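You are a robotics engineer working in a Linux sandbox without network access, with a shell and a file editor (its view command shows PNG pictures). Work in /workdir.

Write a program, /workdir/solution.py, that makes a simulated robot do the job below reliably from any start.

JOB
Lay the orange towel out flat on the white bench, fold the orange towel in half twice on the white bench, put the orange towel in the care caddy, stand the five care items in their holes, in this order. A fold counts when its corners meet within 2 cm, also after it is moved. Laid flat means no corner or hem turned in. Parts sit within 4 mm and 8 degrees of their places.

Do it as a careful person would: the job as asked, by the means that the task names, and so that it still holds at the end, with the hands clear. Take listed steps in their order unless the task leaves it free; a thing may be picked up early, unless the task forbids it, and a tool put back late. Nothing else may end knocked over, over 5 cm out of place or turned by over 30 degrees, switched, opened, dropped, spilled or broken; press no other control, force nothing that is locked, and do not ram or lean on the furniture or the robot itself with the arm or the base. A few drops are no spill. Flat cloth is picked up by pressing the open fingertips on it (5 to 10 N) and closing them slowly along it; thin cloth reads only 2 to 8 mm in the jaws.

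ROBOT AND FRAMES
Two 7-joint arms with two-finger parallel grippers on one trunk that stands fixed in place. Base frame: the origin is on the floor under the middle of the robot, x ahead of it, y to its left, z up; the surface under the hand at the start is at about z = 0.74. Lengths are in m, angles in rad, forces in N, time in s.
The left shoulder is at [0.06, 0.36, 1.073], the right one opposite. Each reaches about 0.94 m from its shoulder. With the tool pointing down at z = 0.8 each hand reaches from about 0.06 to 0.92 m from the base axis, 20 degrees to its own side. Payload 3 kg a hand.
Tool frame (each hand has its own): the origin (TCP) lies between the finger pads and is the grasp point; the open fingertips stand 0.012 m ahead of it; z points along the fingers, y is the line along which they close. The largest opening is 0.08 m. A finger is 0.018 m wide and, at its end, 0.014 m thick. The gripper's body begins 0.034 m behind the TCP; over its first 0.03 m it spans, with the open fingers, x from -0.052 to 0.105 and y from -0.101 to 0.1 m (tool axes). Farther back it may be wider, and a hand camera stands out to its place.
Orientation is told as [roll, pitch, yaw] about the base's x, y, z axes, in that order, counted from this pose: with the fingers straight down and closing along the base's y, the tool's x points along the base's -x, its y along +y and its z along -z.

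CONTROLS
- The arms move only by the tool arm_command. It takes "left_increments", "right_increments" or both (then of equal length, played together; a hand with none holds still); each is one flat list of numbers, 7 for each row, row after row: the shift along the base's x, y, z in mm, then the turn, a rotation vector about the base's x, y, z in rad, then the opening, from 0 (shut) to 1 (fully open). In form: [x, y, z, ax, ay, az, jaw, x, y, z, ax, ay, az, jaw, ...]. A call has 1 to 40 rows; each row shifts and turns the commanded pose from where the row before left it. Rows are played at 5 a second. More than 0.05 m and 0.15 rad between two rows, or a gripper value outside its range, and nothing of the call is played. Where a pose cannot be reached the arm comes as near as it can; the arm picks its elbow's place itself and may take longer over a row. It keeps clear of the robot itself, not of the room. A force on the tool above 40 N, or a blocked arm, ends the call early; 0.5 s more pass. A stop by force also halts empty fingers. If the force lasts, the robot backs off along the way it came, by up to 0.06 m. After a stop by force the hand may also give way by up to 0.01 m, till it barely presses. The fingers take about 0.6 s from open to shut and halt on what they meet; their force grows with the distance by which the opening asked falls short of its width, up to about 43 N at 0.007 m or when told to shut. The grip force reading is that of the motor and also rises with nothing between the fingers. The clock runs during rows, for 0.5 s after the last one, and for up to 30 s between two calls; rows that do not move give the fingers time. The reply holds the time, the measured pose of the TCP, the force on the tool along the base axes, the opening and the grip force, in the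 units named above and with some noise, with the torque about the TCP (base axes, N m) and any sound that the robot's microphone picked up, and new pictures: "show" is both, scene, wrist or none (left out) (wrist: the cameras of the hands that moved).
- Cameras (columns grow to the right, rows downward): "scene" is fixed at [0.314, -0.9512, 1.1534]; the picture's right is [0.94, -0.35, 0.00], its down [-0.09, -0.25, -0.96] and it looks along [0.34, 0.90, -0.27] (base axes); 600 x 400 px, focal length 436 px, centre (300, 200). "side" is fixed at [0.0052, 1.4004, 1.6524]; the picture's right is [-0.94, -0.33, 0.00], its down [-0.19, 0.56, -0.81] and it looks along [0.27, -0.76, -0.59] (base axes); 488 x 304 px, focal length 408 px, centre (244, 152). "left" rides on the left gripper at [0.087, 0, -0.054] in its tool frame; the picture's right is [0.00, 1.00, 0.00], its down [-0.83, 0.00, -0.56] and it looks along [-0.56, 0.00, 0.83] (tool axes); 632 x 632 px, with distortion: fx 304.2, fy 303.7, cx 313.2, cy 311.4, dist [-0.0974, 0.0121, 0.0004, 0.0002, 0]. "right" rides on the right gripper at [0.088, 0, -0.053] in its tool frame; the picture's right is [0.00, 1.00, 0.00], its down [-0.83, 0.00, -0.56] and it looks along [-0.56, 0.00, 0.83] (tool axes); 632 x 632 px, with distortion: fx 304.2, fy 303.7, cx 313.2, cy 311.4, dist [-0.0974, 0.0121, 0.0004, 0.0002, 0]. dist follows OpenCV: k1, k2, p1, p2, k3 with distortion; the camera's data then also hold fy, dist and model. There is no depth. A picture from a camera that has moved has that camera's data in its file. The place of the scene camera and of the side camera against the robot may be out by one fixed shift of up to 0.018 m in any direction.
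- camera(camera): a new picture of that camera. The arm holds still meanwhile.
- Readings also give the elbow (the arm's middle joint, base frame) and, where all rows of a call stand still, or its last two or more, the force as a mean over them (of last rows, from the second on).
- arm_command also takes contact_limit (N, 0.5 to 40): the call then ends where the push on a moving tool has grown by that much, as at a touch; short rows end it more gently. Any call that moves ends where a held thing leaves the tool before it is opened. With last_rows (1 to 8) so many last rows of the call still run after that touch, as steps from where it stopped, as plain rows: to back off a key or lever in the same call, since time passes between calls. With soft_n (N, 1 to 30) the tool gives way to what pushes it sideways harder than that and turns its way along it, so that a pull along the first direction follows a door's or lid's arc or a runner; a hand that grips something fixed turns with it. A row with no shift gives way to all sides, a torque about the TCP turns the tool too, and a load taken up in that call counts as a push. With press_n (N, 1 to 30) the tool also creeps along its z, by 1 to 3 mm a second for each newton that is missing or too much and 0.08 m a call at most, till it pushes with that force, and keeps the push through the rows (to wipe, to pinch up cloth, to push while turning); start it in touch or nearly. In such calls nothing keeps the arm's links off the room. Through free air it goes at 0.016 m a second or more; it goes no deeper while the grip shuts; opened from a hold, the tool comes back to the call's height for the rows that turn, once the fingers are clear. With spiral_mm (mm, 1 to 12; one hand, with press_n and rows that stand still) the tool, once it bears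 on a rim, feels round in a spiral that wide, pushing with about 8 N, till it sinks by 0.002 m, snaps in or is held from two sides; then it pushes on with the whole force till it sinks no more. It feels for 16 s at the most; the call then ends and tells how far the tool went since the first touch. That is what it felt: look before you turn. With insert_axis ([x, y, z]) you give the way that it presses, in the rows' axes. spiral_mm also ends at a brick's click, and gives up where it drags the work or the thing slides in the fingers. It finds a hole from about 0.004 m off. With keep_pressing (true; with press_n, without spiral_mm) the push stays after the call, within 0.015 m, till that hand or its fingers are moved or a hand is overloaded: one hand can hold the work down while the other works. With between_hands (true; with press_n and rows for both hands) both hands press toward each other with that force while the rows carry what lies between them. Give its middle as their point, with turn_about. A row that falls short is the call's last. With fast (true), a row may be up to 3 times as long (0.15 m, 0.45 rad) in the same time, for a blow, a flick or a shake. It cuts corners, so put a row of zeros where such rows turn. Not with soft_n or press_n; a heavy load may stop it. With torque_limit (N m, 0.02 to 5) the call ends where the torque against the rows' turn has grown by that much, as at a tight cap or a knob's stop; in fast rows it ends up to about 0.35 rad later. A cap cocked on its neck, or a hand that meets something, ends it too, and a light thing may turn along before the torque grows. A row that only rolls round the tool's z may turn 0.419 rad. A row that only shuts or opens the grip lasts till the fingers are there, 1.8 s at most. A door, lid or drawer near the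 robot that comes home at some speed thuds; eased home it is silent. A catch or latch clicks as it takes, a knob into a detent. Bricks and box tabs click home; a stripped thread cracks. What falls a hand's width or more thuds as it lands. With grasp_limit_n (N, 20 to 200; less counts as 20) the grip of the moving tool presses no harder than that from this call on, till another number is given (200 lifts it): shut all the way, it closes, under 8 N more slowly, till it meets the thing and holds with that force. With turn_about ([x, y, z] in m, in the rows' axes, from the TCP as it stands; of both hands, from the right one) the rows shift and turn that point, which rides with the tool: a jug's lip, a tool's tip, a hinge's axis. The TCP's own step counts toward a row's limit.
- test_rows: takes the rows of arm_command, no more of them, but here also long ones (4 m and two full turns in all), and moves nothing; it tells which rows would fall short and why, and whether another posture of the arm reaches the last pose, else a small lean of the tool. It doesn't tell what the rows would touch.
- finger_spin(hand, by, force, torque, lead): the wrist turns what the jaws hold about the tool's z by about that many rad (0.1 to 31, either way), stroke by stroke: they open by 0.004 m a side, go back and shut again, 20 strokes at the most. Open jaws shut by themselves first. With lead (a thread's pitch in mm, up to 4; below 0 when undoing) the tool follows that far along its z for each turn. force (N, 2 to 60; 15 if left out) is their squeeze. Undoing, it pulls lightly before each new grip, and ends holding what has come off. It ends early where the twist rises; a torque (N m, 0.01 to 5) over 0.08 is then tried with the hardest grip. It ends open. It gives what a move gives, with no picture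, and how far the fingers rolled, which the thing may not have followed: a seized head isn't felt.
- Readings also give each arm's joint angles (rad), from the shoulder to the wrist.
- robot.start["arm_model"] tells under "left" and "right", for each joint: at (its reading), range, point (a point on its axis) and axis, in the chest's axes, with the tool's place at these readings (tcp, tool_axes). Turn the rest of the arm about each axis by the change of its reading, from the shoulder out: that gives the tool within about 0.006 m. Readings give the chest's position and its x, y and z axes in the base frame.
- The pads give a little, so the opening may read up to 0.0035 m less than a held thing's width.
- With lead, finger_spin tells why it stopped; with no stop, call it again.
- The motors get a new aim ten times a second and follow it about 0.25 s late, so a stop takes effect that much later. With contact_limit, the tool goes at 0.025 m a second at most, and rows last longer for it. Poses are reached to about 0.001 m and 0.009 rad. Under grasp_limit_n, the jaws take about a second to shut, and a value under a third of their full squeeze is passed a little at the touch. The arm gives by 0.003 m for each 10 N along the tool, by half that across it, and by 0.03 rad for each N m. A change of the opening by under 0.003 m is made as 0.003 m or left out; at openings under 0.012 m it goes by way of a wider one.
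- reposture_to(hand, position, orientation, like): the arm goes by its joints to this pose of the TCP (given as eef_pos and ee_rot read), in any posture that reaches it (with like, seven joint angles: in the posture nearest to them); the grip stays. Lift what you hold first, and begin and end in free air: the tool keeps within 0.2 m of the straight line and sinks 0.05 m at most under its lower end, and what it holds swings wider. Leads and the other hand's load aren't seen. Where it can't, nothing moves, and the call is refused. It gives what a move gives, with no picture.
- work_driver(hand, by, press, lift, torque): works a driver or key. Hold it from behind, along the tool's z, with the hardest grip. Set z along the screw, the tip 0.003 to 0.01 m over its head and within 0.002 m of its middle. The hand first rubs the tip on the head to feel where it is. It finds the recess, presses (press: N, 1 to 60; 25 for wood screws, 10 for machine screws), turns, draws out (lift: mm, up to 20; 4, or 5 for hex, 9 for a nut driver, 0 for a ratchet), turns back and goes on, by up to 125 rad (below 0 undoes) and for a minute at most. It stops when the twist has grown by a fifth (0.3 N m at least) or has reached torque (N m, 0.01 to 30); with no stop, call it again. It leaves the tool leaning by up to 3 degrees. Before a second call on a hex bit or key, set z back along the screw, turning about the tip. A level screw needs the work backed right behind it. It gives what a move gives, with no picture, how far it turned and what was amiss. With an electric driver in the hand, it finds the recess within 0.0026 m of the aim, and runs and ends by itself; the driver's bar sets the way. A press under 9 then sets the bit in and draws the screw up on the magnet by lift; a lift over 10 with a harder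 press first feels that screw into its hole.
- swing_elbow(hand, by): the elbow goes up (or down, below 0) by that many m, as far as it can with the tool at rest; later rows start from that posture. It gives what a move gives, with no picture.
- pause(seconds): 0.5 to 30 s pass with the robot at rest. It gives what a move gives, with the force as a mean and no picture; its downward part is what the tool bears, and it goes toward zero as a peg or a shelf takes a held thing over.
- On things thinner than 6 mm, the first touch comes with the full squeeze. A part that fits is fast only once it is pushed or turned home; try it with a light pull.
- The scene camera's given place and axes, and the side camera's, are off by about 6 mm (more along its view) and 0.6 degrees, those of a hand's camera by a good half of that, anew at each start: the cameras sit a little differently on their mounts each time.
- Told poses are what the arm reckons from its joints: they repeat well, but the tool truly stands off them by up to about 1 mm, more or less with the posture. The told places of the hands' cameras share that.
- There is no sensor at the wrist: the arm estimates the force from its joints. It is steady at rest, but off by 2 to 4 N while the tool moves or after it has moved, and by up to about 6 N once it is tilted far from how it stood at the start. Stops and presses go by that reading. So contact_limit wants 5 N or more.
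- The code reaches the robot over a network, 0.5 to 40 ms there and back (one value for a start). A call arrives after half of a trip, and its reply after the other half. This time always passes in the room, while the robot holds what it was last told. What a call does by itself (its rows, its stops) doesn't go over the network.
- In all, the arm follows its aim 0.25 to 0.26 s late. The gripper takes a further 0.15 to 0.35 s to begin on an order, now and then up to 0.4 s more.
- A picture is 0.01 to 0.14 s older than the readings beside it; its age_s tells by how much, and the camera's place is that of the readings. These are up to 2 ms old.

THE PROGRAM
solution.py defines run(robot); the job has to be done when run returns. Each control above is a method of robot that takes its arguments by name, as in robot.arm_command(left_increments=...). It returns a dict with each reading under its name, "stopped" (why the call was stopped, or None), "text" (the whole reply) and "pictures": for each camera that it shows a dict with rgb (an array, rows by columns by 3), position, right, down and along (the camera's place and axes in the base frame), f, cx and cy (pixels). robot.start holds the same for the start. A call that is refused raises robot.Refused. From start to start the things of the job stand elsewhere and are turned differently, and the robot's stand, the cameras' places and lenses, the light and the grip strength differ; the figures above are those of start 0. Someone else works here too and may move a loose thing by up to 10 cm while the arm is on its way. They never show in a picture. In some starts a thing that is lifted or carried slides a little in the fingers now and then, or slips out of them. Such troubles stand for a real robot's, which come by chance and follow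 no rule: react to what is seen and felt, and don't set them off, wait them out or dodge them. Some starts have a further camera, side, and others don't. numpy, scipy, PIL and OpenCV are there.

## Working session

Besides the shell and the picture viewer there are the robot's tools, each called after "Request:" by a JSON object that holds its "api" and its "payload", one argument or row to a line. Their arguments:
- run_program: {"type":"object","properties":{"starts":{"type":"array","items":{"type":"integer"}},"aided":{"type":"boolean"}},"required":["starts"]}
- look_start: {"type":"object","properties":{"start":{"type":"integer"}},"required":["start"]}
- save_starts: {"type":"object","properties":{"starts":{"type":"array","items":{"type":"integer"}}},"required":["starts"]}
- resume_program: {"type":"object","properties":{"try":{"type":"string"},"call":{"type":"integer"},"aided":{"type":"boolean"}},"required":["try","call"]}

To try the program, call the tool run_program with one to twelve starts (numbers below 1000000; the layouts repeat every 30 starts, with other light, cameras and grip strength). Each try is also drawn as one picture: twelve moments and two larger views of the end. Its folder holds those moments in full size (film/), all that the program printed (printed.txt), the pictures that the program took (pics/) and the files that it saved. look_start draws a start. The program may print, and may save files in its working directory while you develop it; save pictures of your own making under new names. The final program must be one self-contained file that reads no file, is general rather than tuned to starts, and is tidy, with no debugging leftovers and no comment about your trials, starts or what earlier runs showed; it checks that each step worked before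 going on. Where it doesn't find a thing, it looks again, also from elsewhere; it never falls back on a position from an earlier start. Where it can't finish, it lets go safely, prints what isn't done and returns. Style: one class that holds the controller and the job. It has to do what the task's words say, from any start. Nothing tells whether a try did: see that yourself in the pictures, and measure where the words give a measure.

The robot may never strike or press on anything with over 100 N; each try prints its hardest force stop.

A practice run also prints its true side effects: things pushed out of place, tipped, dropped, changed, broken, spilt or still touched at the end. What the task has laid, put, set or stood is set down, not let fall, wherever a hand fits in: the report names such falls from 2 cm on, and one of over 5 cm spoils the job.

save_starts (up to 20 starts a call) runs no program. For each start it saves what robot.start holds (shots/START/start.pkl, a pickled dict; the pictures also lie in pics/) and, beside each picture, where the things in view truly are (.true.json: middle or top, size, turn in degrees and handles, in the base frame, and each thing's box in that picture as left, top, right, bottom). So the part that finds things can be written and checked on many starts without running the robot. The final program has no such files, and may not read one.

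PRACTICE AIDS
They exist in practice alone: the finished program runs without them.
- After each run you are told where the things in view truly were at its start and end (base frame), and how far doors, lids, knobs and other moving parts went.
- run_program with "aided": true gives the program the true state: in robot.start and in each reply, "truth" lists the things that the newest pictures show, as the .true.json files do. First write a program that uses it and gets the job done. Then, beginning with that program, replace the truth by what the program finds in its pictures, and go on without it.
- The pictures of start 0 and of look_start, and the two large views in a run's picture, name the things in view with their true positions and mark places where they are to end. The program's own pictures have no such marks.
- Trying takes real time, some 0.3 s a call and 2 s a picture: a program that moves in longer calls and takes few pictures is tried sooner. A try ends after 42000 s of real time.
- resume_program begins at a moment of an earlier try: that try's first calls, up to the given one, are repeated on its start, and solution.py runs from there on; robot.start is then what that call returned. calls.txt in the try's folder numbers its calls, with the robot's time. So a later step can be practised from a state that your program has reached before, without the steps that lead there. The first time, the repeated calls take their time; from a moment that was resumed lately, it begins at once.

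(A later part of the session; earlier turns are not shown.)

```bash
cd /workdir; ls; ls dev; cat dev/p0_head.py dev/p1_motion.py
```

```text
__pycache__
dev
pics
runs
shots
solution.py
start0
v
base.py
build.sh
crop.py
e1.py
e10.py
e11.py
e12.py
e13.py
e14.py
e15.py
e16.py
e17.py
e2.py
e3.py
e4.py
e5.py
e6.py
e7.py
e8.py
e9.py
flow.sh
hooks.py
job.py
kin.py
last.sh
lg.py
lr.sh
mem.py
mont.py
old_p2_v1.txt
old_p2_v2.txt
p0_head.py
p1_motion.py
p2_towel.py
p5_items.py
p9_tail.py
pin.py
seq.py
show.py
t1.py
t10.py
t11.py
t2.py
t3.py
t4.py
t5.py
t6.py
t7.py
t8.py
t9.py
util.py
vis.py
"""Lay the orange towel flat, fold it twice, put it in the care caddy, and stand the care items in their holes."""
from collections import namedtuple
from contextlib import suppress
from itertools import combinations, permutations, product

import cv2
import numpy as np
from scipy.ndimage import gaussian_filter1d
from scipy.spatial.transform import Rotation

HANDS = ("left", "right")
OTHER = {"left": "right", "right": "left"}
SIDE = {"left": 1.0, "right": -1.0}
DOWN = np.diag([-1.0, 1.0, -1.0])       # tool axes with the fingers straight down
OPEN = 0.08                             # widest opening of the jaws
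TIP = 0.012                             # fingertips ahead of the TCP
BENCH_Z, BOARD_Z = 0.74, 0.748
CAMERA = np.array([0.087, 0.0, -0.054])  # a hand camera's place in its tool's axes
PIXEL = 0.001                           # cell of the top-down maps

TOWEL_LONG, TOWEL_SHORT = 0.392, 0.288
FROM_CORNER, FROM_HEM = 0.017, 0.011    # a corner is pinched this far along its hem and this far inside it
FLAP = 0.02                             # so much of the cloth then stands between the fingers
PINCH_GAP = 0.038                       # opening of the jaws as they come down on cloth

CADDY_SIZE = (0.316, 0.236)
CADDY_HEIGHT = 0.036
FLOOR_Z, RACK_Z = 0.744, 0.77           # the caddy's floor and the top of its rack
RACK_ALONG = (0.0958, 0.155)            # near and far side of the rack, from the caddy's middle
HOLE_ALONG = 0.1253

# parts: (from, to, width) up from the foot; grip: TCP under the top; hole: its place across the caddy and its width;
# mark: height of the telltale patch; low, high: that patch's log(red / green), log(blue / green) and log(brightness)
Item = namedtuple("Item", "name square parts grip hole mark low high")
ITEMS = (
    Item("green solution bottle", False, ((0, 0.062, 0.036), (0.075, 0.092, 0.0185)), 0.005, (0.0875, 0.0374),
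         0.085, (-1.3, -0.3, -1.4), (-0.36, -0.03, 0.4)),
    Item("mini whitener bottle", False, ((0, 0.054, 0.027), (0.064, 0.08, 0.018)), 0.004, (0.039, 0.0284),
         0.073, (-0.8, 0.26, -0.8), (-0.19, 0.75, 0.6)),
    Item("cedar block", True, ((0, 0.055, 0.032),), 0.006, (-0.087, 0.0336),
         0.054, (0.25, -0.24, -0.45), (0.62, -0.03, 0.4)),
    Item("suede eraser", True, ((0.012, 0.05, 0.023), (0, 0.062, 0.022)), 0.008, (-0.039, 0.0244),
         0.06, (0.015, -0.2, -0.2), (0.11, -0.095, 0.7)),
    Item("round dauber brush", False, ((0, 0.052, 0.0165), (0.058, 0.068, 0.021), (0.068, 0.085, 0.017)), 0.014,
         (0.0, 0.0186), 0.079, (-0.2, -0.3, -5.0), (0.3, 0.3, -0.9)),
)
BRUSH = ITEMS[-1]


def unit(v):
    v = np.asarray(v, float)
    return v / max(np.linalg.norm(v), 1e-9)


def dist(a, b):
    return float(np.linalg.norm(np.asarray(a) - np.asarray(b)))


def cross(a, b):
    return a[..., 0] * b[..., 1] - a[..., 1] * b[..., 0]


def perp(v):
    return np.array([-v[1], v[0]])


def heading(v):
    return float(np.arctan2(v[1], v[0]))


def toward(angle):
    return np.array([np.cos(angle), np.sin(angle)])


def wrap(angle, period=2 * np.pi):
    return (angle + period / 2) % period - period / 2


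def pose(xy, z, yaw=0.0, lean=(0.0, 0.0)):
    """A tool pose: place, the way the fingers lean (a level vector, its length in rad) and yaw."""
    return np.array([xy[0], xy[1], z, lean[0], lean[1], yaw], float)


def tilted(xy, z, yaw, tilt):
    """A pose turned about the line that the jaws close on; a positive tilt lowers the camera."""
    return pose(xy, z, yaw, tilt * toward(yaw))


def axes_of(p):
    return (Rotation.from_rotvec([p[4], -p[3], 0]) * Rotation.from_rotvec([0, 0, p[5]])).as_matrix() @ DOWN


class Unfinished(Exception):
    """A step of the job could not be done."""


class CaddyJob:
    def __init__(self, robot):
        self.robot = robot
        self.state = dict(robot.start)
        self.jaw = {h: min(self.width(h), OPEN) for h in HANDS}
        self.shoulder = {h: np.add(self.state["chest position"], robot.start["arm_model"][h]["point"][1])
                         for h in HANDS}
        self.mount = {h: np.zeros(3) for h in HANDS}    # true less told place of a hand camera, in its own axes
        self.twist = {h: 0.0 for h in HANDS}            # yaw of a hand less the heading of the hem that it holds
        self.near_x = self.right_y = None               # edges of the bench
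        self.caddy = None

    # ------------------------------------------------------------------ moving

    def call(self, control, **arguments):
        reply = getattr(self.robot, control)(**arguments)
        self.state.update(reply)
        return reply

    def width(self, hand):
        return self.state[hand + "_gripper_width"]

    def azimuth(self, hand, xy):
        return heading(np.asarray(xy[:2]) - self.shoulder[hand][:2])

    def middle_yaw(self, hand, xy):
        """The yaw at which the last joint stands in the middle of its range."""
        return self.azimuth(hand, xy) - SIDE[hand] * np.pi / 4

    def here(self, hand):
        place = np.array(self.state[hand + "_eef_pos"], float)
        axes = Rotation.from_euler("xyz", self.state[hand + "_ee_rot"]).as_matrix() @ DOWN
        lean = unit(axes[:2, 2]) * np.arccos(np.clip(-axes[2, 2], -1, 1))
        upright = Rotation.from_rotvec([-lean[1], lean[0], 0]).as_matrix() @ axes
        middle = self.middle_yaw(hand, place)
        return pose(place, place[2], middle + wrap(heading(-upright[:2, 0]) - middle), lean)

    def yaw_for(self, hand, xy, closing, like=None):
        """The yaw that closes the jaws along a line: of the two, the one nearer to `like`."""
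        like = self.azimuth(hand, xy) if like is None else like
        return like + wrap(heading(closing) - np.pi / 2 - like, np.pi)

    def allowed_yaw(self, hand, xy, yaw):
        middle = self.middle_yaw(hand, xy)
        return float(np.clip(yaw, middle - 2.5, middle + 2.5))

    def stretch(self, hand, xy, z, lean=0.0):
        """Distance from shoulder to wrist with the fingers leaning outward by that angle."""
        out = dist(xy[:2], self.shoulder[hand][:2]) - 0.207 * np.sin(lean) - 0.088 * np.cos(lean)
        up = z - self.shoulder[hand][2] + 0.207 * np.cos(lean) - 0.088 * np.sin(lean)
        return float(np.hypot(out, up))

    def reaches(self, hand, xy):
        """Whether the hand can stand upright on the bench there."""
        return 0.215 < self.stretch(hand, xy, BENCH_Z + TIP) < 0.708

    def aloft(self, hand, xy, z, yaw, lean=0.0):
        """A pose in the air, leaning as far as the reach needs."""
        limit = 0.675 if z > BENCH_Z + 0.06 else 0.708
        while lean < 0.7 and self.stretch(hand, xy, z, lean) > limit:
            lean += 0.02
        while lean > -0.5 and self.stretch(hand, xy, z, lean) < 0.225:
            lean -= 0.02
        return pose(xy, z, self.allowed_yaw(hand, xy, yaw), lean * toward(self.azimuth(hand, xy)))

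    def play(self, rows, **options):
        """Plays rows for one or both hands; False if a call was stopped."""
        for hand in rows:
            rows[hand] = [[*row[:6], min(row[6] / OPEN, 1.0)] for row in rows[hand]]
        for first in range(0, len(next(iter(rows.values()))), 40):
            lists = {h + "_increments": [float(v) for row in rows[h][first:first + 40] for v in row] for h in rows}
            if self.call("arm_command", **lists, **options)["stopped"]:
                return False
        return True

    def move(self, paths, step=0.045, rest=0, **options):
        """Takes hands through equally many poses each, in step; True if they all arrived."""
        rows = {h: [] for h in paths}
        at = {h: self.here(h) for h in paths}
        for goals in zip(*paths.values()):
            legs = {h: goal - at[h] for h, goal in zip(paths, goals)}
            count = max(max(np.linalg.norm(d[:3]) / step, (np.linalg.norm(d[3:5]) + abs(d[5])) / 0.14)
                        for d in legs.values())
            count = max(int(np.ceil(count)), 1)
            for h, leg in legs.items():
                for _ in range(count):
                    before, at[h] = at[h], at[h] + leg / count
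                    turn = Rotation.from_matrix(axes_of(at[h]) @ axes_of(before).T).as_rotvec()
                    rows[h].append([*(1000 * leg[:3] / count), *turn, self.jaw[h]])
        for h in paths:
            rows[h] += [[0] * 6 + [self.jaw[h]]] * rest
        return self.play(rows, **options) and all(
            dist(self.here(h)[:3], at[h][:3]) < 0.01 and dist(self.here(h)[3:], at[h][3:]) < 0.1 for h in paths)

    def go(self, hand, *poses, **options):
        return self.move({hand: poses}, **options)

    def raised(self, hand, by):
        return self.here(hand) + [0, 0, by, 0, 0, 0]

    def travel(self, hand, goal, height=BENCH_Z + 0.18):
        """Up to a safe height, across, and down to the goal."""
        start = self.here(hand)
        over = max(height, min(start[2], goal[2]))
        poses = [goal]
        if dist(start[:2], goal[:2]) > 0.03:
            poses = [np.r_[p[:2], over, p[3:]] for p in (start, goal) if p[2] < over - 0.005] + poses
        return self.go(hand, *poses)

    def set_jaws(self, hands, opening, rest=1):
        for hand in hands:
            self.jaw[hand] = opening
        self.play({hand: [[0] * 6 + [opening]] * (1 + rest) for hand in hands})

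    def untwist(self, hand):
        """Brings the elbow back over the line from shoulder to hand if it has wandered off."""
        at = self.here(hand)
        azimuth = self.azimuth(hand, at)
        if abs(self.state[hand + "_joint angles"][2]) > 0.6:
            with suppress(self.robot.Refused):
                self.call("reposture_to", hand=hand, position=list(self.state[hand + "_eef_pos"]),
                          orientation=list(self.state[hand + "_ee_rot"]),
                          like=[azimuth, -0.3, 0.0, 2.3, 0.0, 1.1, azimuth - float(at[5])])

    def park(self, hand, far=False):
        """Takes a hand up and to its own side, out of the other's way."""
        goal = pose((0.42, -0.52 if hand == "right" else 0.66 if far else 0.3), 1.1)
        if dist(self.here(hand), goal) > 0.03:
            self.travel(hand, goal)
            self.untwist(hand)

    # ------------------------------------------------------------------ seeing

    def snap(self, hand):
        picture = dict(self.call("camera", camera=hand)["pictures"][hand])
        picture["axes"] = np.array([picture["right"], picture["down"], picture["along"]], float)
        picture["position"] = picture["position"] + self.mount[hand] @ picture["axes"]
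        picture["lens"] = np.array([[picture["f"], 0, picture["cx"] - 0.5],
                                    [0, picture.get("fy", picture["f"]), picture["cy"] - 0.5], [0, 0, 1]])
        picture["dist"] = np.array(picture.get("dist", np.zeros(5)), float)
        return picture

    def look_down(self, hand, xy, height):
        """A picture from above, with the point in the middle of the part that the fingers leave free."""
        self.jaw[hand] = OPEN
        self.travel(hand, pose((xy[0] + 0.06, xy[1]), BENCH_Z + height - 0.03, 0.0, (-0.3, 0.0)))
        self.untwist(hand)
        return self.snap(hand)

    @staticmethod
    def project(picture, points):
        """Pixels of points in the base frame; far outside the picture for those that it cannot show."""
        local = (np.asarray(points, float) - picture["position"]) @ picture["axes"].T
        depth = np.maximum(local[..., 2], 1e-3)
        x, y = local[..., 0] / depth, local[..., 1] / depth
        k1, k2, p1, p2, k3 = picture["dist"]
        r2 = np.minimum(x * x + y * y, 3.5)
        gain = 1 + r2 * (k1 + r2 * (k2 + r2 * k3))
        u = x * gain + 2 * p1 * x * y + p2 * (r2 + 2 * x * x)
        v = y * gain + 2 * p2 * x * y + p1 * (r2 + 2 * y * y)
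        lens = picture["lens"]
        return np.stack([lens[0, 0] * u + lens[0, 2], lens[1, 1] * v + lens[1, 2]], -1)

    def pixels(self, picture, points):
        return np.clip(np.rint(self.project(picture, points)), 0, len(picture["rgb"]) - 1).astype(int)

    @staticmethod
    def sight_lines(picture, pixels):
        """Directions of pixels in the camera's axes, at unit depth."""
        flat = cv2.undistortPointsIter(np.array(pixels, float).reshape(-1, 1, 2), picture["lens"], picture["dist"],
                                       None, None, (cv2.TERM_CRITERIA_COUNT, 30, 0))[:, 0]
        return np.c_[flat, np.ones(len(flat))]

    def top_down(self, picture, low, high, z, image=None, cell=PIXEL):
        """The picture laid on a level plane between two corners: rows run along x, columns along y."""
        x, y = np.meshgrid(np.arange(low[0], high[0], cell), np.arange(low[1], high[1], cell), indexing="ij")
        pixels = self.project(picture, np.stack([x, y, np.full_like(x, z)], -1)).astype(np.float32)
        return cv2.remap(picture["rgb"] if image is None else image, pixels[..., 0], pixels[..., 1], cv2.INTER_LINEAR)

    @staticmethod
    def balanced(picture):
        """The picture's colours as parts of the bench's white."""
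        rgb = cv2.GaussianBlur(picture["rgb"], (0, 0), 0.8).astype(np.float32) + 3
        free = rgb[:380].reshape(-1, 3)
        return rgb / np.median(free[free.min(1) > np.percentile(free.min(1), 70)], axis=0)

    @staticmethod
    def largest(mask):
        count, labels, stats, _ = cv2.connectedComponentsWithStats(mask.astype(np.uint8))
        return labels == 1 + np.argmax(stats[1:, 4]) if count > 1 else np.zeros(mask.shape, bool)

    @staticmethod
    def opened(mask, size):
        disc = cv2.getStructuringElement(cv2.MORPH_ELLIPSE, (size, size))
        return cv2.morphologyEx(mask.astype(np.uint8), cv2.MORPH_OPEN, disc) > 0

    @staticmethod
    def closed(mask, size):
        disc = cv2.getStructuringElement(cv2.MORPH_ELLIPSE, (size, size))
        return cv2.morphologyEx(mask.astype(np.uint8), cv2.MORPH_CLOSE, disc) > 0

    def calibrate(self, hand, picture):
        """Finds how the camera sits on its mount from where it shows the black pads of the open fingers."""
        value = cv2.GaussianBlur(picture["rgb"], (0, 0), 1).max(2).astype(float)
        pads = []
        for left in (110, 370):
            window = value[350:510, left:left + 160]
            dark, light = np.percentile(window, [5, 50])
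            rows, columns = np.nonzero(self.largest(self.opened(window < 0.6 * dark + 0.4 * light, 5)))
            pads.append((left + columns.mean(), 350 + rows.mean(), len(rows)))
        pads = np.array(pads)
        lines = self.sight_lines(picture, pads[:, :2])
        spacing = lines[1, 0] - lines[0, 0]
        fill = pads[:, 2] / spacing ** 2 / (picture["f"] / 304.2) ** 2
        if np.abs(fill / 3400 - 1).max() > 0.1 or abs(lines[1, 1] - lines[0, 1]) > 0.02:
            return False
        self.mount[hand] = 0.094 * np.array([0.0, 0.417, 1.0]) - 0.094 * 0.945 / spacing * lines.mean(0)
        return True

    def find_bench(self, picture):
        """The near and the right edge of the bench top."""
        low = np.array([0.1, -0.85])
        view = cv2.GaussianBlur(self.top_down(picture, low, (0.8, 0.0), BENCH_Z), (0, 0), 1.5).astype(float) + 1
        value = view.mean(2)
        tint = view / value[..., None]
        pale = (value > 0.8 * np.percentile(value, 85)) & (np.ptp(tint, axis=2) < 0.35)
        white, level = np.median(tint[pale], axis=0), np.median(value[pale])
        top = self.largest(self.opened((np.abs(tint - white).max(2) < 0.09) & (value > 0.62 * level), 15))
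        across, along = top.sum(1) > 100, top.sum(0) > 100
        if not (across.any() and along.any()):
            return False
        self.near_x = low[0] + PIXEL * np.percentile(top[:, along].argmax(0), 30)
        self.right_y = low[1] + PIXEL * np.percentile(top[across].argmax(1), 30)
        return True

    def find_caddy(self, picture):
        """Middle and direction of the caddy, from the teal that the picture shows both at its foot and at its rim."""
        low, high = np.array([self.near_x, self.right_y]), (self.near_x + 0.7, self.right_y + 1.0)
        rgb = 150 * self.balanced(picture)
        teal = (rgb[..., 1] > 1.17 * rgb[..., 0]) & (rgb[..., 1] > 0.85 * rgb[..., 2]) & (rgb[..., 0] < 100)
        tray = self.closed(self.largest(self.opened(teal, 3)), 5) | self.opened(rgb.max(2) < 75, 3)
        tray[380:] = False
        tray = (255 * tray).astype(np.uint8)
        both = [self.top_down(picture, low, high, BENCH_Z + z, tray) > 127 for z in (0.0, CADDY_HEIGHT)]
        cells = np.argwhere(self.largest(self.opened(self.closed(both[0] & both[1], 9), 15)))
        if len(cells) < 100:
            return False
        middle, sides, angle = cv2.minAreaRect(cells.astype(np.float32))
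        if np.abs(PIXEL * np.sort(sides)[::-1] - CADDY_SIZE).max() > 0.015:
            return False
        angle = wrap(np.radians(angle) + (0 if sides[0] > sides[1] else np.pi / 2), np.pi)
        self.caddy = {"middle": low + PIXEL * np.array(middle), "along": toward(angle)}
        return True

    def caddy_point(self, along, across):
        return self.caddy["middle"] + along * self.caddy["along"] + across * perp(self.caddy["along"])

    def wall_y(self):
        """How far the caddy stands out to the right."""
        return min(self.caddy_point(s * CADDY_SIZE[0] / 2, -CADDY_SIZE[1] / 2)[1] for s in (-1, 1))

    def look_for_caddy(self):
        for dx, dy in ((0.2, 0.58), (0.25, 0.45), (0.15, 0.7), (0.3, 0.35)):
            if self.find_caddy(self.look_down("left", (self.near_x + dx, self.right_y + dy), 0.42)):
                return
        raise Unfinished("the caddy was not found")

    def look_for_bench(self):
        if not any(self.find_bench(self.look_down("right", xy, 0.5)) for xy in ((0.5, -0.3), (0.42, -0.4), (0.55, -0.15))):
            raise Unfinished("the bench was not found")

    def survey(self):
        """Calibrates both hand cameras over bare bench, and finds the bench and the caddy."""
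        self.park("left")
        self.look_for_bench()
        for hand, across, look in (("right", 0.28, self.look_for_bench), ("left", 0.6, self.look_for_caddy)):
            for dx, dy in ((0.0, 0.0), (0.02, -0.07), (0.02, 0.07)):
                self.travel(hand, tilted((self.near_x + 0.36 + dx, self.right_y + across + dy), 0.9, 0.0, -0.15))
                if self.calibrate(hand, self.snap(hand)):
                    break
            look()
            self.park(hand)
```

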